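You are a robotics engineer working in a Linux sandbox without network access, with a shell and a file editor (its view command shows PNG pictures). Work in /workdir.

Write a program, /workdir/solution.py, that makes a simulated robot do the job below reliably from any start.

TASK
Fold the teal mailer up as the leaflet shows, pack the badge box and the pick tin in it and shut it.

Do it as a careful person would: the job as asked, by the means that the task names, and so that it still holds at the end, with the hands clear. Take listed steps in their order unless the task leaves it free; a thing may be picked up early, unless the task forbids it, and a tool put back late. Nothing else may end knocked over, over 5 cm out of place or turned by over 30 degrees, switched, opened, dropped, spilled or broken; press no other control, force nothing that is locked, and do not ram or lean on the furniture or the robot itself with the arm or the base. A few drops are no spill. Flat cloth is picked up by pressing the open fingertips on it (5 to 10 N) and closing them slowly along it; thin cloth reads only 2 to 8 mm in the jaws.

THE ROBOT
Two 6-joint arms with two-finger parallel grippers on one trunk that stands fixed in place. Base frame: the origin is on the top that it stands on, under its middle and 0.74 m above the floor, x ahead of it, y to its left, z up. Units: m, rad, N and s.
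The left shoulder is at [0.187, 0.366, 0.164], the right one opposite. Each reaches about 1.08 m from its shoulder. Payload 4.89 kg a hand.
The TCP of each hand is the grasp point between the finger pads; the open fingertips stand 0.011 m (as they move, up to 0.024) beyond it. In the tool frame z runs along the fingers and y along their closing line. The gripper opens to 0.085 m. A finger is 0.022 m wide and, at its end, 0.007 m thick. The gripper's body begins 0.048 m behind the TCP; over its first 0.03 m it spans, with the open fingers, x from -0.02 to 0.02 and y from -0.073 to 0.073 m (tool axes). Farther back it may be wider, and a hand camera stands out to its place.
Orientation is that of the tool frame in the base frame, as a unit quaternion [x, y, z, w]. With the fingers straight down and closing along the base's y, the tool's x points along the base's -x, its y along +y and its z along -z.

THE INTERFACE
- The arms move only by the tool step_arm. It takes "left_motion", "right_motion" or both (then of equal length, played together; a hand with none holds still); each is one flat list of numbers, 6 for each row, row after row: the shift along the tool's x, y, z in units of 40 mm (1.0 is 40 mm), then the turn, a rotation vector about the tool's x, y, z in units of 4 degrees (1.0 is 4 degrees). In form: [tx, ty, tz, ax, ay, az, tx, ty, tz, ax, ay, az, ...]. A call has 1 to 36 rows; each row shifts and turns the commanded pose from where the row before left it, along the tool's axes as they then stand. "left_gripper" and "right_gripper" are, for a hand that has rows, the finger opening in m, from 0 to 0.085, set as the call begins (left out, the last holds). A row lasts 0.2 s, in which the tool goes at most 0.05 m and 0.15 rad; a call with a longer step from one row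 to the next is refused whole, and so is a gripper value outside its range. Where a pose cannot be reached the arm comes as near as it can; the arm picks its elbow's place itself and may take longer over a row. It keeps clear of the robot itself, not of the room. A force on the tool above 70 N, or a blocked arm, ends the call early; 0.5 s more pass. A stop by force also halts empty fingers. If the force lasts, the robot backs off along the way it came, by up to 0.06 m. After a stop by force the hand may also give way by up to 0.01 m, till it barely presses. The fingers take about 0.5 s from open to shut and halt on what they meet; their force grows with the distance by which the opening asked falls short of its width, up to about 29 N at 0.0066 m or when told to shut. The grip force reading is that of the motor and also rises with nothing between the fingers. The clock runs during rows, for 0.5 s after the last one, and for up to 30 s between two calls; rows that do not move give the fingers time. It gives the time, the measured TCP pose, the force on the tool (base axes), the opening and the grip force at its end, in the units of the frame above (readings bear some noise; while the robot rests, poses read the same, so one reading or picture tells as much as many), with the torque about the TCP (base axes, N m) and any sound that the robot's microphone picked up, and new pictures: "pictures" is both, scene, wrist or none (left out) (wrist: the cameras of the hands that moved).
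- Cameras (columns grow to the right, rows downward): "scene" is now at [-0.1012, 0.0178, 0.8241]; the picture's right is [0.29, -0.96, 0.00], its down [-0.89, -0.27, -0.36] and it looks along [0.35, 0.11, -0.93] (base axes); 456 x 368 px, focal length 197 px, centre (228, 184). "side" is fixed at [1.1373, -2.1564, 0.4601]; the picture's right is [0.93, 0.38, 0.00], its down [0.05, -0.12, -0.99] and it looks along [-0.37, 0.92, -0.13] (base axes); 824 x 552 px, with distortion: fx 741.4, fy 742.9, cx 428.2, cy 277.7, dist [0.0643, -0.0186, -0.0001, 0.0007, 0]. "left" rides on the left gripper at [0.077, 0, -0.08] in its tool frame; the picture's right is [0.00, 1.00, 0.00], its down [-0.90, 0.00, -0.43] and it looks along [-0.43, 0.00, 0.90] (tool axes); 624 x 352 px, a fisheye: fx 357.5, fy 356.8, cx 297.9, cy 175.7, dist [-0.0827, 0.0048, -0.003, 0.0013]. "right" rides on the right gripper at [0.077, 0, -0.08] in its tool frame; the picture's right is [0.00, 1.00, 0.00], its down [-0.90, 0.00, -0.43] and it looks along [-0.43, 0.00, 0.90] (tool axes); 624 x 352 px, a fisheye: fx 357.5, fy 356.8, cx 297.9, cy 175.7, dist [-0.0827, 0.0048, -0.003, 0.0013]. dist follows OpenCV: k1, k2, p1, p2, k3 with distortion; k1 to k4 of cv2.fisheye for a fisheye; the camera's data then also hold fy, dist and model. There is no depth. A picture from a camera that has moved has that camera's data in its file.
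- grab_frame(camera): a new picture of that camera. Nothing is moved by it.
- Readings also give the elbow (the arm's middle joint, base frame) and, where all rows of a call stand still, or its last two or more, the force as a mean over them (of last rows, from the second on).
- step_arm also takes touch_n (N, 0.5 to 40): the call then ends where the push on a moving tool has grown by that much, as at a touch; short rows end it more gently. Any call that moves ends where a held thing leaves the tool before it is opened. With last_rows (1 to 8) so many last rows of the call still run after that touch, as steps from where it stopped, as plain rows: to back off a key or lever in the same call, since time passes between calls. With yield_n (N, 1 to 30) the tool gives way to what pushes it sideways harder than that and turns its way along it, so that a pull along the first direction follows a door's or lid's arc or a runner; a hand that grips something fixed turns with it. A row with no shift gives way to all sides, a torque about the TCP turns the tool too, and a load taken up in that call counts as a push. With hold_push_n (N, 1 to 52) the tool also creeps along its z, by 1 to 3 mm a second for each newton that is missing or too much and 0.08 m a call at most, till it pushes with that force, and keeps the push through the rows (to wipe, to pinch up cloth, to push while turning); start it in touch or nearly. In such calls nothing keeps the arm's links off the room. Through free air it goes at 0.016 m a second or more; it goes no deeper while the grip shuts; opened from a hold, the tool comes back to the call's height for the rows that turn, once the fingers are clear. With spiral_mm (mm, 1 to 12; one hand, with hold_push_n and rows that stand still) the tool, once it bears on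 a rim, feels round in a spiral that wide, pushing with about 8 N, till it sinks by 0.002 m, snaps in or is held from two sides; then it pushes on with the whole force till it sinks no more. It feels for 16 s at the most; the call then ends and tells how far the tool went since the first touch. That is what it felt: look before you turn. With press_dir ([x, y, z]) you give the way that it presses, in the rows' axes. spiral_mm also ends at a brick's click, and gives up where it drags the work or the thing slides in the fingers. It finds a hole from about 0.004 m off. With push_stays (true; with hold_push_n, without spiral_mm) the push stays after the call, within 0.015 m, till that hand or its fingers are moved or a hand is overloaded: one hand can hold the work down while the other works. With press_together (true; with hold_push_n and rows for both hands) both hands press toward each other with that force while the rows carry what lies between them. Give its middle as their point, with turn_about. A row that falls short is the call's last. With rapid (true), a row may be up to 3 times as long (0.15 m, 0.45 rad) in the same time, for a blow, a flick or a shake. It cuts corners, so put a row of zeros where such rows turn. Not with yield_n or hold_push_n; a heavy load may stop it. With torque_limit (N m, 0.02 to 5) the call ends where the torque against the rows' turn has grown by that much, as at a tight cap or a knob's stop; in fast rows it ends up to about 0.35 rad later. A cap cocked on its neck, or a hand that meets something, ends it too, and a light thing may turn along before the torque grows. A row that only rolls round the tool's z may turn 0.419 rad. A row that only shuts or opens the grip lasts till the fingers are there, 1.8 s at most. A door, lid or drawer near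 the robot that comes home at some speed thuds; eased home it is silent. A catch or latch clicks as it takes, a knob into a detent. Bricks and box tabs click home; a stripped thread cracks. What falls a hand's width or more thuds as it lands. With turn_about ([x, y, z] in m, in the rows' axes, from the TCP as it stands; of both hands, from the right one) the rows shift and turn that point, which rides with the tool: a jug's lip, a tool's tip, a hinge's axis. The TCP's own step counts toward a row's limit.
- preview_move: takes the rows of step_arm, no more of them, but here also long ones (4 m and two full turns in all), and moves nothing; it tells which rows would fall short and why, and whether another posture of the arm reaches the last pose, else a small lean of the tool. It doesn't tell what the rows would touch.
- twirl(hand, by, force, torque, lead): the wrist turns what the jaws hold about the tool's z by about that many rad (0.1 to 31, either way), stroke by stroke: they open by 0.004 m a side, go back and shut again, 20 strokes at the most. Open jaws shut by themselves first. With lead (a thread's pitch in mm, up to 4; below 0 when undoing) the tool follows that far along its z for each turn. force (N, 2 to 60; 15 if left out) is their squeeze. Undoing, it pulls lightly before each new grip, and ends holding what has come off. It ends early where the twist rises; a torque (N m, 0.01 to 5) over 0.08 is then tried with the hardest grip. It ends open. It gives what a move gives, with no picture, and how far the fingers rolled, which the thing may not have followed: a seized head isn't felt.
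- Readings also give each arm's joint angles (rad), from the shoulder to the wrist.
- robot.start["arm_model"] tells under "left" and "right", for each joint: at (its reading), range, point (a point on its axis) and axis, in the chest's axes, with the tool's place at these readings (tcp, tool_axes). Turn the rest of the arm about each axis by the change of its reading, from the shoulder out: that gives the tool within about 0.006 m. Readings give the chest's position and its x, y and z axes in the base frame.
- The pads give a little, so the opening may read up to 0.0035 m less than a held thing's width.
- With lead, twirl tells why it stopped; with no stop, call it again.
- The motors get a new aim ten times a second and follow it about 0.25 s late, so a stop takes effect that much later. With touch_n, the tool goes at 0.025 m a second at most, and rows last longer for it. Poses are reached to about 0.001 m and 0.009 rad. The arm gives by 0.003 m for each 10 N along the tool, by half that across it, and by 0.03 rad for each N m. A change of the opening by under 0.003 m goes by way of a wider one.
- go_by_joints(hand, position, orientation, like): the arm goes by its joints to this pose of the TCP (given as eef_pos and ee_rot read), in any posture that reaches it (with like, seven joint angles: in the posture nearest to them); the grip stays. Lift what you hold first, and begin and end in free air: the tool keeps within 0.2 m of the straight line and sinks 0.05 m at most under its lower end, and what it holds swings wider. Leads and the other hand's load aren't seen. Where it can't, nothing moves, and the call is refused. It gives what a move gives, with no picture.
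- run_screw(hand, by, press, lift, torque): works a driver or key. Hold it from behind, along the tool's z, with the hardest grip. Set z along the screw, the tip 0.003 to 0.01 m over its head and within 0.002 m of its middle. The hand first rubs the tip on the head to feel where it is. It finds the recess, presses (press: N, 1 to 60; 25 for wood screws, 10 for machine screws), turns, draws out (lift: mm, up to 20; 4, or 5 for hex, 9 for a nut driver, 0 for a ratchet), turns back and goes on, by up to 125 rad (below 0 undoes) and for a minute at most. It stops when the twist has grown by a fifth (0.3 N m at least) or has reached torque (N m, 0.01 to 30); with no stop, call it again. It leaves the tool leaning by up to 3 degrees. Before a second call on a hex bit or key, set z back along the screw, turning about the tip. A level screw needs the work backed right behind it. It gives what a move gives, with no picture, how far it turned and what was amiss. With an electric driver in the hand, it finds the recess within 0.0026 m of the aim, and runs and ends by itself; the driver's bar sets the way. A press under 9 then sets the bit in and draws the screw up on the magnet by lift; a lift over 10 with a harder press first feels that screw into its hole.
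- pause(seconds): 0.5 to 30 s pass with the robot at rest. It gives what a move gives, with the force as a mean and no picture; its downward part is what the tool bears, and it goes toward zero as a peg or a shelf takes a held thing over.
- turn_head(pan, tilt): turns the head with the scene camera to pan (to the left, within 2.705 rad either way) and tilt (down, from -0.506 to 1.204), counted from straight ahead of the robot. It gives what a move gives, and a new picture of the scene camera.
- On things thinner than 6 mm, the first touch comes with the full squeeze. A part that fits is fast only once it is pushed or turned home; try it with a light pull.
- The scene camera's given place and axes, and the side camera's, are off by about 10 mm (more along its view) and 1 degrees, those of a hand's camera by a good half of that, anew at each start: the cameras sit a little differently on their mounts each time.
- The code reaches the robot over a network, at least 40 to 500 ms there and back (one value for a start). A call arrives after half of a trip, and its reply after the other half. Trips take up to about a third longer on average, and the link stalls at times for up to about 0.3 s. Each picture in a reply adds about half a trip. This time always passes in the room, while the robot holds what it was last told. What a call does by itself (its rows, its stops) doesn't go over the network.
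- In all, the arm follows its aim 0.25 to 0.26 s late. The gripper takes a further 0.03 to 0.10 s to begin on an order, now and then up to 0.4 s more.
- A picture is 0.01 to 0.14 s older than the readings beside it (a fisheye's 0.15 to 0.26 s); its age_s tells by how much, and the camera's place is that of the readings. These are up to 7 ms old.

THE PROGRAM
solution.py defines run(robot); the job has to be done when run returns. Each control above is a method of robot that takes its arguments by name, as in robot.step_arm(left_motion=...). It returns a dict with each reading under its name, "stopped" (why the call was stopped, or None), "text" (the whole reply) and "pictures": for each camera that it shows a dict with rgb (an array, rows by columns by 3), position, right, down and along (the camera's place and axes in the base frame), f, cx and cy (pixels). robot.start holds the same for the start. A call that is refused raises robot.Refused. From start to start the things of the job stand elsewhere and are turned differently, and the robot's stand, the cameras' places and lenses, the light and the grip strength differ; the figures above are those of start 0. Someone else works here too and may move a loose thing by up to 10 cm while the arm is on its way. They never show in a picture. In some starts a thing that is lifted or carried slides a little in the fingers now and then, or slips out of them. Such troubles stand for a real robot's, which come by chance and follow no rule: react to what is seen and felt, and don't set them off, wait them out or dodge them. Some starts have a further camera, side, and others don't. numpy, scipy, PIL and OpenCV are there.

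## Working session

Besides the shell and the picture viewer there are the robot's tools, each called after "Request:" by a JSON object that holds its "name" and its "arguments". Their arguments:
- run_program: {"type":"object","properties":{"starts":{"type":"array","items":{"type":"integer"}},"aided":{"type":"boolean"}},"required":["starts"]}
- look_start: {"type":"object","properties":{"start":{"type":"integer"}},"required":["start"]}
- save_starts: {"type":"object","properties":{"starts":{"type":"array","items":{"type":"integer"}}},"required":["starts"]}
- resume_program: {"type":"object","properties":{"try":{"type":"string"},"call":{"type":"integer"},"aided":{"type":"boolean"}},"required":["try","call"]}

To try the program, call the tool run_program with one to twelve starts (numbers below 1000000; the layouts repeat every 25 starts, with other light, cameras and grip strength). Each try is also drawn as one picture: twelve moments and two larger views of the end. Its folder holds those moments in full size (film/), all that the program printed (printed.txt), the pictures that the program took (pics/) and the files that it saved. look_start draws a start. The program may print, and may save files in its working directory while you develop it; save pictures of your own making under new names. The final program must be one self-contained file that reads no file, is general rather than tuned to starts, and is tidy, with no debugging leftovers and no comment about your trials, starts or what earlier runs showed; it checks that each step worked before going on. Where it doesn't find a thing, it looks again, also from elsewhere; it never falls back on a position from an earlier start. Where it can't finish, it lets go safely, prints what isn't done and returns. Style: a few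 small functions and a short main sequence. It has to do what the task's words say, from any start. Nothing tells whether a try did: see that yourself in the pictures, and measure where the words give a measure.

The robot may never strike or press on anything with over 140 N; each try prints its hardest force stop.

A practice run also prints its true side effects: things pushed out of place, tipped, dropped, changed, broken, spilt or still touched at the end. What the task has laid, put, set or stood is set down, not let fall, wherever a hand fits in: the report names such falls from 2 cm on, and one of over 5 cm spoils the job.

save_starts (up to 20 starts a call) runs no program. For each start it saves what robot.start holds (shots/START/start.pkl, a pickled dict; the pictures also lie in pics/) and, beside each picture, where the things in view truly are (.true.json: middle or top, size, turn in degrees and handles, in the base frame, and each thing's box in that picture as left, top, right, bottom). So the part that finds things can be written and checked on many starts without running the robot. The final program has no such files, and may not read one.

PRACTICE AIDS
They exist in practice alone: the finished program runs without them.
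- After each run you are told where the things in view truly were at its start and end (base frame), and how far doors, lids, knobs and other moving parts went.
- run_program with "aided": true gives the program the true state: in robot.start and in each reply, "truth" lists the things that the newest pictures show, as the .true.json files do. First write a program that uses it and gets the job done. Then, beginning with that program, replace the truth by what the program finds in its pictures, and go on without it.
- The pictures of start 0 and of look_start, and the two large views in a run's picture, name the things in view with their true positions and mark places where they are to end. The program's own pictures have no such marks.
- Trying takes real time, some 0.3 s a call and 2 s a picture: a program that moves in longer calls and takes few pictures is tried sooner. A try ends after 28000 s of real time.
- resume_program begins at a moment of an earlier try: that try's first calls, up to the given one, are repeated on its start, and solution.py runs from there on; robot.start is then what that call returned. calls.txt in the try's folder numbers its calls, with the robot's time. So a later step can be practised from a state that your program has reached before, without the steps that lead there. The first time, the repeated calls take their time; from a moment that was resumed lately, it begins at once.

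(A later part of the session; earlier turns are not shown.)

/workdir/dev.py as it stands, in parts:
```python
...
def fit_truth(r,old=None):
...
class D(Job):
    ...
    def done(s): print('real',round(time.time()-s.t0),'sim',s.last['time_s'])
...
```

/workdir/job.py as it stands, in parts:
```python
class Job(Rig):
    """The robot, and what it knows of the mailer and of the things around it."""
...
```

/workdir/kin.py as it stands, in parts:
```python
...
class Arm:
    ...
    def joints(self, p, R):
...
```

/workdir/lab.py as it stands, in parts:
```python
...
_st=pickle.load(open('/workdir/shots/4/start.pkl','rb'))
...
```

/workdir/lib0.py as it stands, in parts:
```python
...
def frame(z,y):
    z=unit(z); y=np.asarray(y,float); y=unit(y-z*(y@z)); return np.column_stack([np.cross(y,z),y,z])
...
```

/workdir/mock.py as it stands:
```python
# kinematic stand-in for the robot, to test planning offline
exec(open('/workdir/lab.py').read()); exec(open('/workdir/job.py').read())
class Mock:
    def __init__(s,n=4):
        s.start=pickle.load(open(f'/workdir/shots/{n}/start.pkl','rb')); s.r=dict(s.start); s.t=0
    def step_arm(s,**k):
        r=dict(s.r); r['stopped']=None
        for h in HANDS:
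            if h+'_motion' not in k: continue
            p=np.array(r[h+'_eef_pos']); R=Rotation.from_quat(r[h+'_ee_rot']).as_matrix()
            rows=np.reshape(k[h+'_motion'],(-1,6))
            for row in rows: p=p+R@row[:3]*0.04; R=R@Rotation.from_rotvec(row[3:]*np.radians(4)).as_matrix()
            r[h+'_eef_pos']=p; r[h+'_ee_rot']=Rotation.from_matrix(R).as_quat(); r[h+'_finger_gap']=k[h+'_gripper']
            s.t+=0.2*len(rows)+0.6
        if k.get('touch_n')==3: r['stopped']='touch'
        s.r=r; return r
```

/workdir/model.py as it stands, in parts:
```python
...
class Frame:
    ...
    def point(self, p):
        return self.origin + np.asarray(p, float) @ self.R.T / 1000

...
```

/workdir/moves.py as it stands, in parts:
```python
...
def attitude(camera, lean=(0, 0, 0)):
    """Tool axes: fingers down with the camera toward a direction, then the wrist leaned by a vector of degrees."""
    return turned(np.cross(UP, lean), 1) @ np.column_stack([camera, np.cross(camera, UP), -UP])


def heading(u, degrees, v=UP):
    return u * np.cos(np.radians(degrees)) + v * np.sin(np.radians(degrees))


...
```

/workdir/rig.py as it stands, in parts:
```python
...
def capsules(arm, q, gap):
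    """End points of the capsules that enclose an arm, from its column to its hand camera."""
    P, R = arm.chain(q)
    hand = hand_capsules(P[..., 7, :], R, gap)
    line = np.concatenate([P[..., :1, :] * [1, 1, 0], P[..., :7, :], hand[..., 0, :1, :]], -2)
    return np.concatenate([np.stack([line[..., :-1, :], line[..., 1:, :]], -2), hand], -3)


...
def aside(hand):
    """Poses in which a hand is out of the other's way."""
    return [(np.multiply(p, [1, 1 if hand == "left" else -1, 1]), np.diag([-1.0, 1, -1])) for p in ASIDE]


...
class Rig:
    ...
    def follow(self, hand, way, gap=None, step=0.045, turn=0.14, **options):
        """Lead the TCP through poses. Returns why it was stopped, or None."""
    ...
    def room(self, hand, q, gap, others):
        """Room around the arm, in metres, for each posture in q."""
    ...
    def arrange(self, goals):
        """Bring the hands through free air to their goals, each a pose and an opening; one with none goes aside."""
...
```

```bash
cd /workdir; python3 - <<'E'
import json,glob
S=set()
for n in range(25):
    T={}
    for f in glob.glob(f'shots/{n}/pics/*.true.json'):
        d=json.load(open(f)); d=d['things'] if isinstance(d,dict) and 'things' in d else d
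        for t in d: T[t['name']]=t
    if n==4: print([ (k,v.get('size')) for k,v in T.items() if 'moves' not in v])
    S.add(tuple((k,tuple(T[k].get('size',()))) for k in ('teal mailer','badge box','pick tin') if k in T))
print(S)
E
cat > solution.py <<'E'
exec(open('/workdir/dev.py').read())
CAMERA=np.array([0.077,0,-0.08]); GAZE=np.array([-0.4311,0,0.9023])
def viewpoint(target,azimuth,lean,distance):
    side=heading(X,azimuth,Y); R=attitude(side,lean*side)
    return np.array(target)-R@(distance*GAZE+CAMERA),R
def run(robot):
    x=D(robot); x.SYNC=False; shots=[]
    def shoot(h,tag):
        x.last=x.robot.pause(seconds=0.5); r=x.robot.grab_frame(camera=h)
        shots.append(dict(tag=tag,hand=h,pic=r['pictures'][h],truth=r['truth'],pose={k:x.pose(k) for k in HANDS},gap=dict(x.gap)))
    for h in HANDS:
        p,R=x.aim[h]; x.follow(h,[(np.array([p[0],p[1],0.42]),R)],0.085)
    g=np.mgrid[-0.3:0.9:0.05,-0.9:0.9:0.05].reshape(2,-1).T
    x.things=np.c_[g,0*g[:,0]+0.27]; x.things=x.things[np.min([np.hypot(*(x.things-a.base)[:,:2].T) for a in x.arms.values()],0)>0.2]
    for h,s in(('left',1),('right',-1)):
        for (tx,ty,az) in((0.22,0.45,0),(0.22,0.10,30),(0.58,0.25,180)):
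            try: x.arrange({h:(viewpoint((tx,ty*s,0),az*s,-10,0.62),0.085)}); shoot(h,'survey')
            except Stuck as e: print(h,tx,ty,e)
    T={t['name']:t for s in shots for t in s['truth']}
    x.frame=fit_truth({'truth':list(T.values())},x.frame)
    target=x.frame.point((0,30,0))
    for h in HANDS:
        o=HANDS[h=='left']; idle=capsules(x.arms[o],x.arms[o].joints(*aside(o)[-1]),0.085)
        opts=[]
        for az in range(0,360,30):
            pose=viewpoint(target,az,-5,0.45); q=x.arms[h].joints(*pose)
            opts.append((az,round(1000*x.room(h,q[None],0.085,idle)[0]),pose))
        print(h,[o[:2] for o in opts])
        ok=[o for o in opts if o[1]>5]
        for az,_,pose in [ok[int(i)] for i in np.linspace(0,len(ok),4,endpoint=False)] if ok else []:
            try: x.arrange({h:(pose,0.085)}); shoot(h,'calib')
            except Stuck as e: print(h,az,e)
    pickle.dump(shots,open('shots.pkl','wb')); x.done()
E
python3 - <<'E'
exec(open('/workdir/mock.py').read())
src=open('/workdir/solution.py').read().split('def run')[0].split('\n',1)[1]; exec(src)
x=Job(Mock(11),_st['arm_model'])
g=np.mgrid[-0.3:0.9:0.05,-0.9:0.9:0.05].reshape(2,-1).T
x.things=np.c_[g,0*g[:,0]+0.27]; x.things=x.things[np.min([np.hypot(*(x.things-a.base)[:,:2].T) for a in x.arms.values()],0)>0.2]
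for h in HANDS:
    p,R=x.aim[h]; x.follow(h,[(np.array([p[0],p[1],0.42]),R)],0.085)
for h,s in(('left',1),('right',-1)):
    for (tx,ty,az) in((0.22,0.45,0),(0.22,0.10,30),(0.58,0.25,180)):
        t=time.time(); v=viewpoint((tx,ty*s,0),az*s,-10,0.62); x.arrange({h:(v,0.085)}); print(v[0],x.robot.t,time.time()-t)
for target in((0.06,-0.12,0),(0.2,0,0),(0.3,0.1,0),(0.45,0,0)):
  for h in HANDS:
    o=HANDS[h=='left']; idle=capsules(x.arms[o],x.arms[o].joints(*aside(o)[-1]),0.085)
    print(target,h,[round(1000*x.room(h,x.arms[h].joints(*viewpoint(target,az,-5,0.45))[None],0.085,idle)[0]) for az in range(0,360,30)],viewpoint(target,0,-5,0.45)[0])
E
```

```text
[('teal mailer', [0.166, 0.105, 0.003]), ('badge box', [0.092, 0.05, 0.017]), ('teal mailer inside', [0.122, 0.078]), ('pick tin', [0.075, 0.046, 0.016])]
{(('teal mailer', (0.166, 0.105, 0.003)), ('badge box', (0.092, 0.05, 0.017)), ('pick tin', (0.075, 0.046, 0.016)))}
[0.324 0.45  0.505] 9.6 0.034211158752441406
[0.31  0.152 0.505] 19.599999999999998 0.02663111686706543
[0.476 0.25  0.505] 24.599999999999998 0.015570402145385742
[ 0.324 -0.45   0.505] 34.8 0.03795266151428223
[ 0.31  -0.152  0.505] 44.8 0.025449514389038086
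[ 0.476 -0.25   0.505] 49.8 0.01579880714416504
(0.06, -0.12, 0) left [45, 45, 35, 0, -33, -33, -37, -10, 22, 12, -21, 24] [ 0.148 -0.12   0.335]
(0.06, -0.12, 0) right [45, 45, -16, 0, -33, -2, 14, 43, 46, 44, 48, 45] [ 0.148 -0.12   0.335]
(0.2, 0, 0) left [44, 43, 43, 44, 43, 43, 20, 43, 43, 44, -7, 43] [0.288 0.    0.335]
(0.2, 0, 0) right [44, 43, -7, 44, 43, 43, 20, 43, 43, 44, 43, 43] [0.288 0.    0.335]
(0.3, 0.1, 0) left [44, 43, 43, 44, 43, 43, 44, 43, 43, 44, 43, -15] [0.388 0.1   0.335]
(0.3, 0.1, 0) right [44, 42, 0, 44, 12, 43, 44, 43, 43, 44, 43, 43] [0.388 0.1   0.335]
(0.45, 0, 0) left [44, 43, 43, 44, 43, 43, 44, 43, 43, 44, 43, -14] [0.538 0.    0.335]
(0.45, 0, 0) right [44, -14, 43, 44, 43, 43, 44, 43, 43, 44, 43, 43] [0.538 0.    0.335]
```

Request:
{"name": "run_program", "arguments": {"starts": [4,9,11,19,20], "aided": true}}

```text
start 4: the program ran to its end; ended at 119 s after 51 calls; force stops 0; side effects: none; picture: runs/073_start4/film.png
truly, at the start (base frame, m): teal mailer middle [0.301, 0.001, 0.002], turned 112.0 degrees; badge box middle [0.221, -0.269, 0.009], turned -117.0 degrees; teal mailer inside top [0.297, 0.0, 0.003], turned 112.0 degrees; pick tin middle [0.378, 0.355, 0.008], turned -39.0 degrees; teal mailer left inner wall middle [0.369, -0.163, 0.002], turned to 0.0 degrees (shut 90.0, open 0.0); teal mailer left front ear middle [0.415, -0.063, 0.002], turned to -0.0 degrees (shut 90.0, open 0.0); teal mailer left wall top middle [0.357, -0.133, 0.002], turned to 0.0 degrees (shut 90.0, open 0.0); teal mailer left outer wall middle [0.344, -0.103, 0.002], turned to -0.0 degrees (shut 90.0, open 0.0); teal mailer left back ear middle [0.266, -0.124, 0.002], turned to 0.0 degrees (shut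 90.0, open 0.0); teal mailer front wall middle [0.377, 0.033, 0.002], turned to 0.0 degrees (shut 90.0, open 0.0)
truly, at the end (base frame, m): teal mailer middle [0.301, 0.001, 0.002], turned 112.0 degrees; badge box middle [0.221, -0.269, 0.009], turned -117.0 degrees; teal mailer inside top [0.297, 0.0, 0.003], turned 112.0 degrees; pick tin middle [0.378, 0.355, 0.008], turned -39.0 degrees; teal mailer left back ear middle [0.266, -0.124, 0.002], turned to 0.0 degrees (shut 90.0, open 0.0); teal mailer left outer wall middle [0.344, -0.103, 0.002], turned to -0.0 degrees (shut 90.0, open 0.0); teal mailer back wall middle [0.225, -0.03, 0.002], turned to -0.0 degrees (shut 90.0, open 0.0); teal mailer left wall top middle [0.357, -0.133, 0.002], turned to 0.0 degrees (shut 90.0, open 0.0); teal mailer left lid wing middle [0.186, -0.147, 0.002], turned to 0.0 degrees (shut 90.0, open 0.0); teal mailer left inner wall middle [0.369, -0.163, 0.002], turned to 0.0 degrees (shut 90.0, open 0.0); teal mailer lid middle [0.151, -0.06, 0.002], turned to -0.0 degrees (shut 90.0, open 0.0); teal mailer left front ear middle [0.415, -0.063, 0.002], turned to -0.0 degrees (shut 90.0, open 0.0); teal mailer front wall middle [0.377, 0.033, 0.002], turned to 0.0 degrees (shut 90.0, open 0.0); teal mailer right back ear middle [0.187, 0.066, 0.002], turned to 0.0 degrees (shut 90.0, open 0.0); teal mailer tuck flap middle [0.08, -0.09, 0.002], turned to -0.0 degrees (shut 90.0, open 0.0); teal mailer right lid wing middle [0.115, 0.026, 0.002], turned to 0.0 degrees (shut 90.0, open 0.0)
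truly, parts that move: teal mailer left inner wall turns from 90 (shut) to 0 (open) degrees: 0 at the start, 0 to 0 on the way, 0 at the end; teal mailer left front ear turns from 90 (shut) to 0 (open) degrees: -0 at the start, -0 to -0 on the way, -0 at the end; teal mailer left wall top turns from 90 (shut) to 0 (open) degrees: 0 at the start, 0 to 0 on the way, 0 at the end; teal mailer left outer wall turns from 90 (shut) to 0 (open) degrees: -0 at the start, -0 to -0 on the way, -0 at the end; teal mailer left back ear turns from 90 (shut) to 0 (open) degrees: 0 at the start, 0 to 0 on the way, 0 at the end; teal mailer front wall turns from 90 (shut) to 0 (open) degrees: 0 at the start, 0 to 0 on the way, 0 at the end; teal mailer back wall turns from 90 (shut) to 0 (open) degrees: -0 at the start, -0 to -0 on the way, -0 at the end; teal mailer right front ear turns from 90 (shut) to 0 (open) degrees: -0 at the start, -0 to -0 on the way, -0 at the end
M (0.301 0.001) 112.3  t=0
left [(0, 44), (30, 47), (60, 44), (90, 49), (120, 44), (150, 48), (180, 45), (210, 46), (240, 46), (270, 46), (300, 13), (330, 28)]
right [(0, 44), (30, 22), (60, 18), (90, 49), (120, 44), (150, 48), (180, 45), (210, 46), (240, 46), (270, 46), (300, 45), (330, 47)]
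real 123 sim 118.6

start 9: the program ran to its end; ended at 129 s after 51 calls; force stops 0; side effects: none; picture: runs/073_start9/film.png
truly, at the start (base frame, m): teal mailer middle [0.165, -0.057, 0.002], turned 65.0 degrees; badge box middle [0.203, -0.327, 0.009], turned 0.0 degrees; teal mailer inside top [0.161, -0.055, 0.003], turned 65.0 degrees; pick tin middle [0.18, 0.351, 0.008], turned 78.0 degrees; teal mailer right front ear middle [0.281, 0.002, 0.002], turned to -0.0 degrees (shut 90.0, open 0.0); teal mailer right inner wall middle [0.241, 0.105, 0.002], turned to 0.0 degrees (shut 90.0, open 0.0); teal mailer right wall top middle [0.227, 0.075, 0.002], turned to 0.0 degrees (shut 90.0, open 0.0); teal mailer right outer wall middle [0.213, 0.046, 0.002], turned to -0.0 degrees (shut 90.0, open 0.0)
truly, at the end (base frame, m): teal mailer middle [0.165, -0.057, 0.002], turned 65.0 degrees; badge box middle [0.203, -0.327, 0.009], turned 0.0 degrees; teal mailer inside top [0.161, -0.055, 0.003], turned 65.0 degrees; pick tin middle [0.18, 0.351, 0.008], turned 78.0 degrees; teal mailer left outer wall middle [0.117, -0.159, 0.002], turned to -0.0 degrees (shut 90.0, open 0.0); teal mailer left wall top middle [0.103, -0.189, 0.002], turned to 0.0 degrees (shut 90.0, open 0.0); teal mailer left front ear middle [0.194, -0.184, 0.002], turned to -0.0 degrees (shut 90.0, open 0.0); teal mailer left back ear middle [0.048, -0.115, 0.002], turned to 0.0 degrees (shut 90.0, open 0.0); teal mailer left inner wall middle [0.089, -0.218, 0.002], turned to 0.0 degrees (shut 90.0, open 0.0); teal mailer front wall middle [0.239, -0.091, 0.002], turned to 0.0 degrees (shut 90.0, open 0.0); teal mailer back wall middle [0.09, -0.022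, 0.002], turned to -0.0 degrees (shut 90.0, open 0.0); teal mailer left lid wing middle [-0.022, -0.072, 0.002], turned to 0.0 degrees (shut 90.0, open 0.0); teal mailer lid middle [0.018, 0.013, 0.002], turned to -0.0 degrees (shut 90.0, open 0.0); teal mailer right outer wall middle [0.213, 0.046, 0.002], turned to -0.0 degrees (shut 90.0, open 0.0); teal mailer right front ear middle [0.281, 0.002, 0.002], turned to -0.0 degrees (shut 90.0, open 0.0); teal mailer right back ear middle [0.136, 0.071, 0.002], turned to 0.0 degrees (shut 90.0, open 0.0)
truly, parts that move: teal mailer right front ear turns from 90 (shut) to 0 (open) degrees: -0 at the start, -0 to -0 on the way, -0 at the end; teal mailer right inner wall turns from 90 (shut) to 0 (open) degrees: 0 at the start, 0 to 0 on the way, 0 at the end; teal mailer right wall top turns from 90 (shut) to 0 (open) degrees: 0 at the start, 0 to 0 on the way, 0 at the end; teal mailer right outer wall turns from 90 (shut) to 0 (open) degrees: -0 at the start, -0 to -0 on the way, -0 at the end; teal mailer front wall turns from 90 (shut) to 0 (open) degrees: 0 at the start, 0 to 0 on the way, 0 at the end; teal mailer back wall turns from 90 (shut) to 0 (open) degrees: -0 at the start, -0 to -0 on the way, -0 at the end; teal mailer left front ear turns from 90 (shut) to 0 (open) degrees: -0 at the start, -0 to -0 on the way, -0 at the end; teal mailer right back ear turns from 90 (shut) to 0 (open) degrees: 0 at the start, 0 to 0 on the way, 0 at the end
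M (0.165 -0.056) 64.6  t=0
left [(0, 47), (30, 45), (60, 44), (90, 44), (120, 27), (150, -6), (180, -10), (210, 27), (240, 43), (270, 30), (300, -13), (330, 44)]
right [(0, 47), (30, 45), (60, -19), (90, 44), (120, 27), (150, -6), (180, -10), (210, 27), (240, 43), (270, 46), (300, 44), (330, 44)]
real 129 sim 128.7

start 11: the program ran to its end; ended at 121 s after 53 calls; force stops 0; side effects: none; picture: runs/073_start11/film.png
truly, at the start (base frame, m): teal mailer middle [0.058, -0.15, 0.002], turned -83.0 degrees; badge box middle [0.173, 0.27, 0.009], turned -43.0 degrees; teal mailer inside top [0.062, -0.15, 0.003], turned -83.0 degrees; pick tin middle [0.253, -0.602, 0.008], turned -99.0 degrees; leaflet middle [0.55, -0.146, 0.133], turned -96.0 degrees; teal mailer tuck flap middle [0.296, -0.122, 0.002], turned to -0.0 degrees (shut 90.0, open 0.0); teal mailer lid middle [0.219, -0.131, 0.002], turned to -0.0 degrees (shut 90.0, open 0.0); teal mailer left lid wing middle [0.209, -0.038, 0.002], turned to 0.0 degrees (shut 90.0, open 0.0); teal mailer right lid wing middle [0.231, -0.224, 0.002], turned to 0.0 degrees (shut 90.0, open 0.0); teal mailer back wall middle [0.14, -0.141, 0.002], turned to -0.0 degrees (shut 90.0, open 0.0); teal mailer left back ear middle [0.126, -0.039, 0.002], turned to 0.0 degrees (shut 90.0, open 0.0); blue dish towel middle [0.586, 0.285, 0.019]; teal mailer right back ear middle [0.151, -0.243, 0.002], turned to 0.0 degrees (shut 90.0, open 0.0)
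truly, at the end (base frame, m): teal mailer middle [0.058, -0.15, 0.002], turned -83.0 degrees; badge box middle [0.173, 0.27, 0.009], turned -43.0 degrees; teal mailer inside top [0.062, -0.15, 0.003], turned -83.0 degrees; pick tin middle [0.253, -0.602, 0.008], turned -99.0 degrees; teal mailer right outer wall middle [0.072, -0.263, 0.002], turned to -0.0 degrees (shut 90.0, open 0.0); teal mailer right back ear middle [0.151, -0.243, 0.002], turned to 0.0 degrees (shut 90.0, open 0.0); teal mailer right wall top middle [0.076, -0.295, 0.002], turned to 0.0 degrees (shut 90.0, open 0.0); teal mailer right inner wall middle [0.08, -0.327, 0.002], turned to 0.0 degrees (shut 90.0, open 0.0); teal mailer right front ear middle [-0.009, -0.262, 0.002], turned to -0.0 degrees (shut 90.0, open 0.0); teal mailer back wall middle [0.14, -0.141, 0.002], turned to -0.0 degrees (shut 90.0, open 0.0); teal mailer front wall middle [-0.023, -0.16, 0.002], turned to 0.0 degrees (shut 90.0, open 0.0); teal mailer right lid wing middle [0.231, -0.224, 0.002], turned to 0.0 degrees (shut 90.0, open 0.0); teal mailer lid middle [0.219, -0.131, 0.002], turned to -0.0 degrees (shut 90.0, open 0.0); teal mailer left back ear middle [0.126, -0.039, 0.002], turned to 0.0 degrees (shut 90.0, open 0.0); teal mailer left outer wall middle [0.045, -0.038, 0.002], turned to -0.0 degrees (shut 90.0, open 0.0); teal mailer left front ear middle [-0.034, -0.058, 0.002], turned to -0.0 degrees (shut 90.0, open 0.0)
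truly, parts that move: teal mailer tuck flap turns from 90 (shut) to 0 (open) degrees: -0 at the start, -0 to -0 on the way, -0 at the end; teal mailer lid turns from 90 (shut) to 0 (open) degrees: -0 at the start, -0 to -0 on the way, -0 at the end; teal mailer left lid wing turns from 90 (shut) to 0 (open) degrees: 0 at the start, 0 to 0 on the way, 0 at the end; teal mailer right lid wing turns from 90 (shut) to 0 (open) degrees: 0 at the start, 0 to 0 on the way, 0 at the end; teal mailer back wall turns from 90 (shut) to 0 (open) degrees: -0 at the start, -0 to -0 on the way, -0 at the end; teal mailer left back ear turns from 90 (shut) to 0 (open) degrees: 0 at the start, 0 to 0 on the way, 0 at the end; teal mailer right back ear turns from 90 (shut) to 0 (open) degrees: 0 at the start, 0 to 0 on the way, 0 at the end; teal mailer right outer wall turns from 90 (shut) to 0 (open) degrees: -0 at the start, -0 to -0 on the way, -0 at the end
M (0.058 -0.150) -83.0  t=0
left [(0, 26), (30, 45), (60, 43), (90, 35), (120, -12), (150, -10), (180, -3), (210, 26), (240, -3), (270, -22), (300, -51), (330, -7)]
left 0 there is no clear way for the arms
right [(0, 48), (30, 42), (60, -12), (90, 38), (120, -12), (150, 11), (180, 43), (210, 44), (240, 43), (270, 53), (300, 46), (330, 44)]
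real 116 sim 120.1

start 19: the program ran to its end; ended at 123 s after 51 calls; force stops 0; side effects: none; picture: runs/073_start19/film.png
truly, at the start (base frame, m): teal mailer middle [0.465, -0.003, 0.002], turned 73.0 degrees; badge box middle [0.287, -0.214, 0.009], turned 129.0 degrees; teal mailer inside top [0.462, -0.002, 0.003], turned 73.0 degrees; pick tin middle [0.616, 0.456, 0.008], turned -43.0 degrees; teal mailer left front ear middle [0.512, -0.125, 0.002], turned to 0.0 degrees (shut 90.0, open 0.0); teal mailer front wall middle [0.544, -0.027, 0.002], turned to 0.0 degrees (shut 90.0, open 0.0); teal mailer left outer wall middle [0.432, -0.111, 0.002], turned to -0.0 degrees (shut 90.0, open 0.0); teal mailer right inner wall middle [0.518, 0.167, 0.002], turned to 0.0 degrees (shut 90.0, open 0.0); teal mailer left wall top middle [0.423, -0.143, 0.002], turned to 0.0 degrees (shut 90.0, open 0.0); teal mailer right wall top middle [0.508, 0.136, 0.002], turned to 0.0 degrees (shut 90.0, open 0.0); teal mailer left inner wall middle [0.413, -0.173, 0.002], turned to 0.0 degrees (shut 90.0, open 0.0); teal mailer right outer wall middle [0.499, 0.105, 0.002], turned to -0.0 degrees (shut 90.0, open 0.0); teal mailer right front ear middle [0.573, 0.072, 0.002], turned to 0.0 degrees (shut 90.0, open 0.0); teal mailer right back ear middle [0.419, 0.119, 0.002], turned to 0.0 degrees (shut 90.0, open 0.0); teal mailer left back ear middle [0.358, -0.078, 0.002], turned to 0.0 degrees (shut 90.0, open 0.0); teal mailer back wall middle [0.387, 0.021, 0.002], turned to -0.0 degrees (shut 90.0, open 0.0)
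truly, at the end (base frame, m): teal mailer middle [0.49, -0.018, 0.002], turned 72.0 degrees; badge box middle [0.287, -0.214, 0.009], turned 129.0 degrees; teal mailer inside top [0.487, -0.016, 0.003], turned 72.0 degrees; pick tin middle [0.616, 0.456, 0.008], turned -43.0 degrees; pink record cloth middle [0.361, 0.692, 0.015]; teal mailer left outer wall middle [0.456, -0.125, 0.002], turned to -0.0 degrees (shut 90.0, open 0.0); teal mailer left wall top middle [0.446, -0.156, 0.002], turned to 0.0 degrees (shut 90.0, open 0.0); teal mailer left back ear middle [0.382, -0.091, 0.002], turned to 0.0 degrees (shut 90.0, open 0.0); teal mailer left front ear middle [0.536, -0.14, 0.002], turned to 0.0 degrees (shut 90.0, open 0.0); teal mailer left inner wall middle [0.436, -0.187, 0.002], turned to 0.0 degrees (shut 90.0, open 0.0); teal mailer back wall middle [0.412, 0.008, 0.002], turned to -0.0 degrees (shut 90.0, open 0.0); teal mailer front wall middle [0.568, -0.043, 0.002], turned to -0.0 degrees (shut 90.0, open 0.0); teal mailer left lid wing middle [0.307, -0.057, 0.002], turned to 0.0 degrees (shut 90.0, open 0.0); teal mailer lid middle [0.336, 0.032, 0.002], turned to 0.0 degrees (shut 90.0, open 0.0); teal mailer right outer wall middle [0.525, 0.09, 0.002], turned to -0.0 degrees (shut 90.0, open 0.0); teal mailer right back ear middle [0.445, 0.105, 0.002], turned to 0.0 degrees (shut 90.0, open 0.0)
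truly, parts that move: teal mailer left front ear turns from 90 (shut) to 0 (open) degrees: 0 at the start, 0 to 0 on the way, 0 at the end; teal mailer front wall turns from 90 (shut) to 0 (open) degrees: 0 at the start, 0 to 0 on the way, -0 at the end; teal mailer left outer wall turns from 90 (shut) to 0 (open) degrees: -0 at the start, -0 to -0 on the way, -0 at the end; teal mailer right inner wall turns from 90 (shut) to 0 (open) degrees: 0 at the start, 0 to 0 on the way, 0 at the end; teal mailer left wall top turns from 90 (shut) to 0 (open) degrees: 0 at the start, 0 to 0 on the way, 0 at the end; teal mailer right wall top turns from 90 (shut) to 0 (open) degrees: 0 at the start, 0 to 0 on the way, 0 at the end; teal mailer left inner wall turns from 90 (shut) to 0 (open) degrees: 0 at the start, 0 to 0 on the way, 0 at the end; teal mailer right outer wall turns from 90 (shut) to 0 (open) degrees: -0 at the start, -0 to -0 on the way, -0 at the end
M (0.465 -0.003) 73.1  t=0
left [(0, 43), (30, 44), (60, 43), (90, 46), (120, 44), (150, 44), (180, 47), (210, 44), (240, 44), (270, 43), (300, 44), (330, -14)]
right [(0, 43), (30, -18), (60, 43), (90, 46), (120, 44), (150, 44), (180, 47), (210, 44), (240, 44), (270, 43), (300, 44), (330, 45)]
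real 136 sim 122.8

start 20: the program ran to its end; ended at 119 s after 51 calls; force stops 0; side effects: none; picture: runs/073_start20/film.png
truly, at the start (base frame, m): teal mailer middle [0.369, -0.093, 0.002], turned 24.0 degrees; badge box middle [0.153, -0.244, 0.009], turned -86.0 degrees; teal mailer inside top [0.368, -0.089, 0.003], turned 24.0 degrees; pick tin middle [0.486, 0.129, 0.008], turned 45.0 degrees; teal mailer right inner wall middle [0.531, -0.019, 0.002], turned to 0.0 degrees (shut 90.0, open 0.0); teal mailer right wall top middle [0.502, -0.032, 0.002], turned to 0.0 degrees (shut 90.0, open 0.0); teal mailer right outer wall middle [0.472, -0.046, 0.002], turned to -0.0 degrees (shut 90.0, open 0.0); teal mailer front wall middle [0.403, -0.167, 0.002], turned to 0.0 degrees (shut 90.0, open 0.0); teal mailer right back ear middle [0.43, 0.023, 0.002], turned to 0.0 degrees (shut 90.0, open 0.0); teal mailer right front ear middle [0.496, -0.124, 0.002], turned to -0.0 degrees (shut 90.0, open 0.0); teal mailer right lid wing middle [0.387, 0.094, 0.002], turned to 0.0 degrees (shut 90.0, open 0.0); teal mailer left front ear middle [0.309, -0.209, 0.002], turned to -0.0 degrees (shut 90.0, open 0.0); teal mailer back wall middle [0.335, -0.018, 0.002], turned to -0.0 degrees (shut 90.0, open 0.0); teal mailer left outer wall middle [0.266, -0.14, 0.002], turned to -0.0 degrees (shut 90.0, open 0.0); teal mailer lid middle [0.302, 0.055, 0.002], turned to -0.0 degrees (shut 90.0, open 0.0); teal mailer left wall top middle [0.237, -0.153, 0.002], turned to 0.0 degrees (shut 90.0, open 0.0)
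truly, at the end (base frame, m): teal mailer middle [0.384, -0.113, 0.002], turned 21.0 degrees; badge box middle [0.153, -0.244, 0.009], turned -86.0 degrees; teal mailer inside top [0.383, -0.109, 0.003], turned 21.0 degrees; pick tin middle [0.486, 0.129, 0.008], turned 45.0 degrees; teal mailer front wall middle [0.414, -0.189, 0.002], turned to 0.0 degrees (shut 90.0, open 0.0); teal mailer left front ear middle [0.317, -0.225, 0.002], turned to 0.0 degrees (shut 90.0, open 0.0); teal mailer left outer wall middle [0.279, -0.153, 0.002], turned to 0.0 degrees (shut 90.0, open 0.0); pink record cloth middle [0.29, 0.621, 0.015]; teal mailer left wall top middle [0.248, -0.165, 0.002], turned to -0.0 degrees (shut 90.0, open 0.0); teal mailer right front ear middle [0.509, -0.151, 0.002], turned to 0.0 degrees (shut 90.0, open 0.0); teal mailer back wall middle [0.355, -0.036, 0.002], turned to 0.0 degrees (shut 90.0, open 0.0); teal mailer left back ear middle [0.259, -0.074, 0.002], turned to 0.0 degrees (shut 90.0, open 0.0); teal mailer right outer wall middle [0.49, -0.072, 0.002], turned to 0.0 degrees (shut 90.0, open 0.0); teal mailer left inner wall middle [0.218, -0.176, 0.002], turned to -0.0 degrees (shut 90.0, open 0.0); teal mailer right wall top middle [0.52, -0.06, 0.002], turned to -0.0 degrees (shut 90.0, open 0.0); teal mailer right back ear middle [0.451, 0.0, 0.002], turned to 0.0 degrees (shut 90.0, open 0.0)
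truly, parts that move: teal mailer right inner wall turns from 90 (shut) to 0 (open) degrees: 0 at the start, 0 to 0 on the way, -0 at the end; teal mailer right wall top turns from 90 (shut) to 0 (open) degrees: 0 at the start, 0 to 0 on the way, -0 at the end; teal mailer right outer wall turns from 90 (shut) to 0 (open) degrees: -0 at the start, -0 to -0 on the way, 0 at the end; teal mailer front wall turns from 90 (shut) to 0 (open) degrees: 0 at the start, 0 to 0 on the way, 0 at the end; teal mailer right back ear turns from 90 (shut) to 0 (open) degrees: 0 at the start, 0 to 0 on the way, 0 at the end; teal mailer right front ear turns from 90 (shut) to 0 (open) degrees: -0 at the start, -0 to -0 on the way, 0 at the end; teal mailer right lid wing turns from 90 (shut) to 0 (open) degrees: 0 at the start, 0 to 0 on the way, 0 at the end; teal mailer left front ear turns from 90 (shut) to 0 (open) degrees: -0 at the start, -0 to -0 on the way, 0 at the end
M (0.369 -0.093) 24.2  t=0
left [(0, 45), (30, 47), (60, 47), (90, 46), (120, 47), (150, 46), (180, 46), (210, 48), (240, 45), (270, 50), (300, 21), (330, 22)]
right [(0, 45), (30, -25), (60, 47), (90, 46), (120, 47), (150, 46), (180, 46), (210, 48), (240, 45), (270, 50), (300, 44), (330, 48)]
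real 129 sim 118.8
```

```bash
cd /workdir; python3 - <<'E'
import pickle,numpy as np,cv2
np.set_printoptions(precision=3,suppress=True)
for n in(19,20):
    S=pickle.load(open(f'runs/073_start{n}/shots.pkl','rb'))
    for s in S:
        m=[t for t in s['truth'] if t['name']=='teal mailer']
        print(n,s['tag'],s['hand'],m and (m[0]['centre'][:2],m[0]['yaw']),s['pose']['left'][0],s['pose']['right'][0],round(s['pic']['age_s'],2))
ims=[]
for n in(9,11,19):
    S=pickle.load(open(f'runs/073_start{n}/shots.pkl','rb'))
    ims.append(np.vstack([cv2.resize(s['pic']['rgb'],(468,264),interpolation=cv2.INTER_AREA) for s in [S[i] for i in (0,1,2,4,7)]]))
cv2.imwrite('tmp/s.png',np.hstack(ims)[...,::-1])
E
```

```text
19 survey left ([0.466, -0.003], 73.0) [0.324 0.45  0.505] [ 0.321 -0.75   0.341] 0.21
19 survey left ([0.466, -0.003], 73.0) [0.31  0.154 0.504] [ 0.321 -0.75   0.341] 0.23
19 survey left ([0.466, -0.003], 73.0) [0.475 0.251 0.506] [ 0.321 -0.75   0.341] 0.21
19 survey right ([0.49, -0.017], 72.0) [0.32  0.751 0.337] [ 0.325 -0.45   0.506] 0.22
19 survey right ([0.49, -0.017], 72.0) [0.32  0.751 0.337] [ 0.311 -0.153  0.505] 0.22
19 survey right ([0.49, -0.017], 72.0) [0.32  0.751 0.337] [ 0.477 -0.251  0.505] 0.22
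19 calib left ([0.49, -0.017], 72.0) [ 0.549 -0.006  0.334] [ 0.322 -0.75   0.34 ] 0.24
19 calib left ([0.49, -0.017], 72.0) [0.505 0.069 0.335] [ 0.322 -0.75   0.34 ] 0.22
19 calib left ([0.49, -0.017], 72.0) [0.385 0.037 0.335] [ 0.322 -0.75   0.34 ] 0.23
19 calib left ([0.49, -0.017], 72.0) [ 0.417 -0.084  0.335] [ 0.322 -0.75   0.34 ] 0.23
19 calib right ([0.49, -0.018], 72.0) [0.321 0.747 0.341] [ 0.55  -0.008  0.336] 0.21
19 calib right ([0.49, -0.018], 72.0) [0.321 0.747 0.341] [0.461 0.081 0.335] 0.19
19 calib right ([0.49, -0.018], 72.0) [0.321 0.747 0.341] [ 0.372 -0.007  0.335] 0.21
19 calib right ([0.49, -0.018], 72.0) [0.321 0.747 0.341] [ 0.461 -0.096  0.336] 0.2
20 survey left ([0.369, -0.093], 24.0) [0.325 0.45  0.505] [ 0.319 -0.75   0.341] 0.21
20 survey left ([0.37, -0.094], 24.0) [0.31  0.153 0.504] [ 0.319 -0.75   0.341] 0.21
20 survey left ([0.37, -0.094], 24.0) [0.476 0.252 0.505] [ 0.319 -0.75   0.341] 0.22
20 survey right ([0.384, -0.112], 21.0) [0.321 0.75  0.339] [ 0.325 -0.45   0.504] 0.22
20 survey right ([0.384, -0.112], 21.0) [0.321 0.75  0.339] [ 0.31  -0.152  0.505] 0.2
20 survey right ([0.384, -0.112], 21.0) [0.321 0.75  0.339] [ 0.477 -0.251  0.504] 0.22
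20 calib left ([0.384, -0.112], 21.0) [ 0.462 -0.083  0.336] [ 0.319 -0.75   0.34 ] 0.22
20 calib left ([0.384, -0.112], 21.0) [0.373 0.004 0.335] [ 0.319 -0.75   0.34 ] 0.22
20 calib left ([0.384, -0.112], 21.0) [ 0.286 -0.083  0.335] [ 0.319 -0.75   0.34 ] 0.21
20 calib left ([0.384, -0.112], 21.0) [ 0.374 -0.172  0.335] [ 0.319 -0.75   0.34 ] 0.23
20 calib right ([0.384, -0.113], 21.0) [0.32  0.751 0.341] [ 0.461 -0.084  0.334] 0.21
20 calib right ([0.384, -0.113], 21.0) [0.32  0.751 0.341] [0.373 0.003 0.334] 0.2
20 calib right ([0.384, -0.113], 21.0) [0.32  0.751 0.341] [ 0.286 -0.084  0.334] 0.2
20 calib right ([0.384, -0.113], 21.0) [0.32  0.751 0.341] [ 0.373 -0.173  0.335] 0.21
```

View /workdir/tmp/s.png

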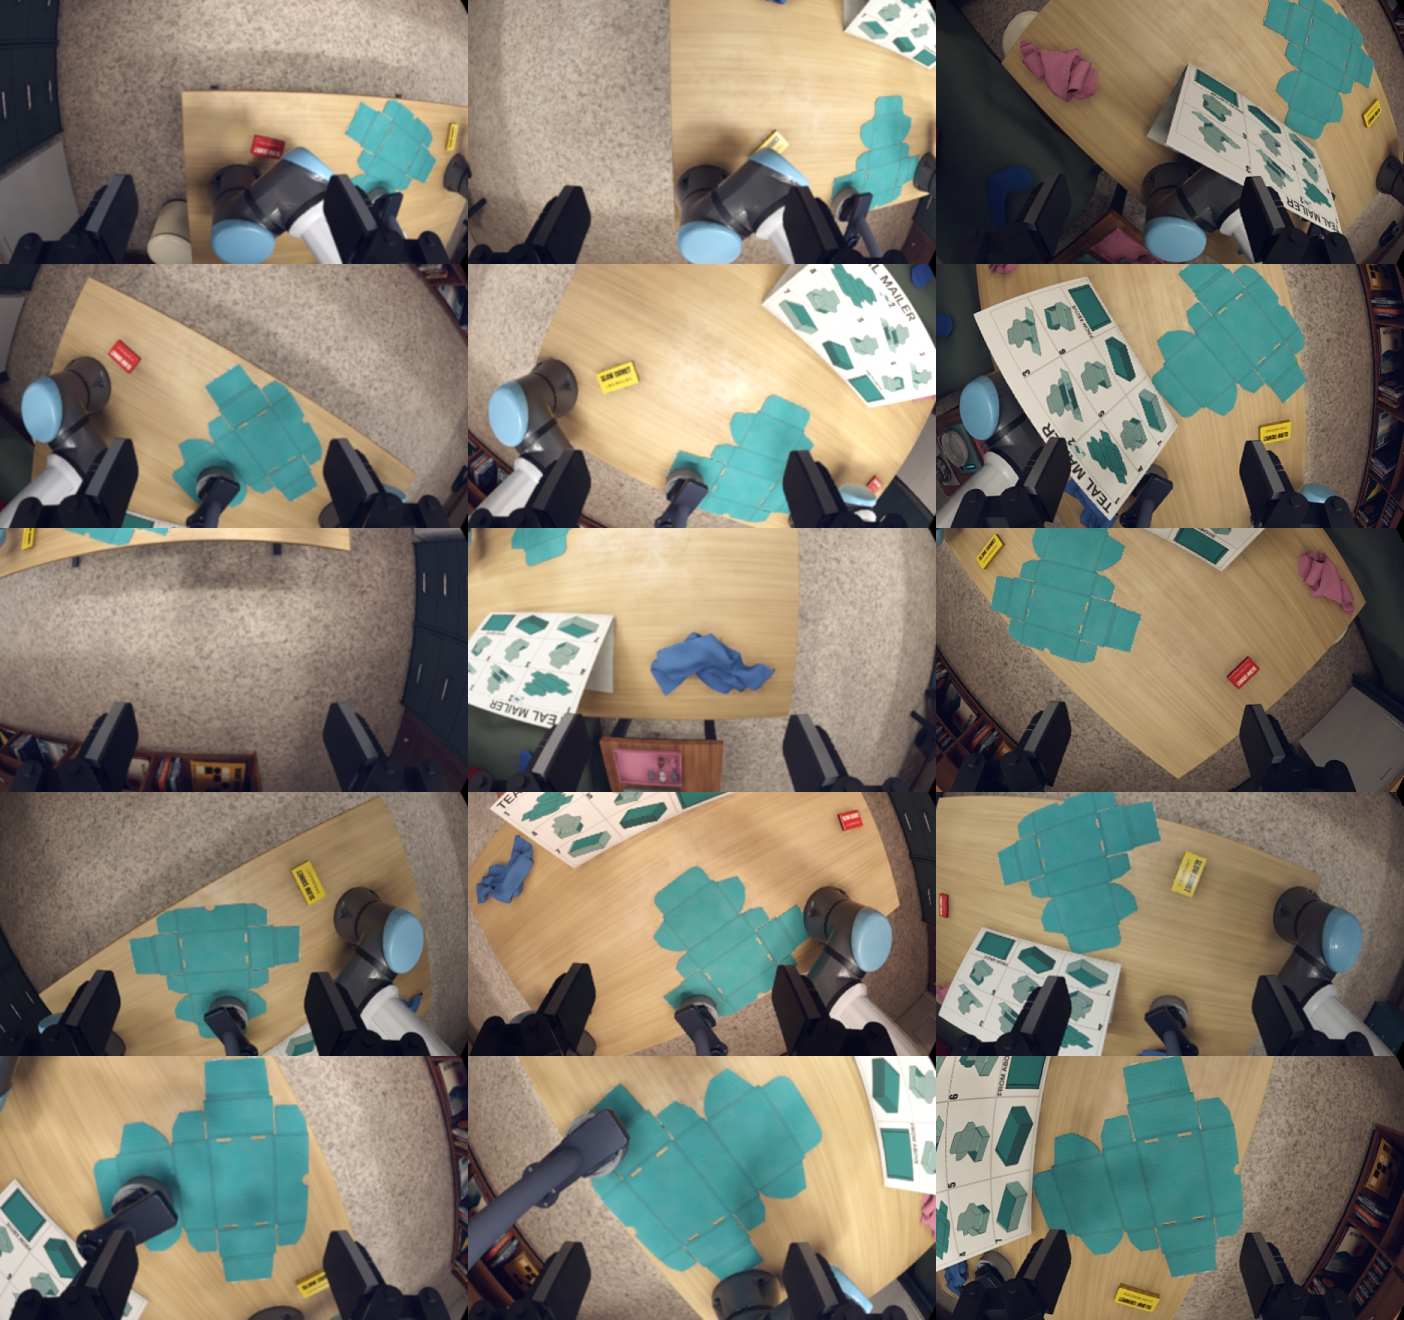

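```bash
cd /workdir; ls runs/072_start4/*.png runs/071_start4/*.png | head -20; python3 - <<'E'
import pickle,numpy as np,cv2,glob
fs=sorted(glob.glob('runs/072_start4/shot*left.png'))
ims=[cv2.imread(fs[0])[...,::-1],cv2.imread(fs[-1])[...,::-1]]
S=pickle.load(open('runs/073_start19/shots.pkl','rb')); ims.append(S[11]['pic']['rgb'])
rows=[]
for im in ims:
    r,g,b=cv2.split(cv2.GaussianBlur(im.astype(np.float32),(0,0),0.7))
    c=g-r-np.maximum(0,b-g); t=c/(g+10)
    v=np.clip((t+0.3)*255,0,255).astype(np.uint8)
    rows.append(np.hstack([im,np.dstack([v]*3)]))
cv2.imwrite('tmp/s.png',np.vstack(rows)[...,::-1])
E
```

```text
runs/071_start4/film.png
runs/071_start4/shot00scene.png
runs/071_start4/shot02scene.png
runs/071_start4/shot03scene.png
runs/071_start4/shot04scene.png
runs/072_start4/film.png
runs/072_start4/shot04left.png
runs/072_start4/shot06left.png
runs/072_start4/shot08left.png
```

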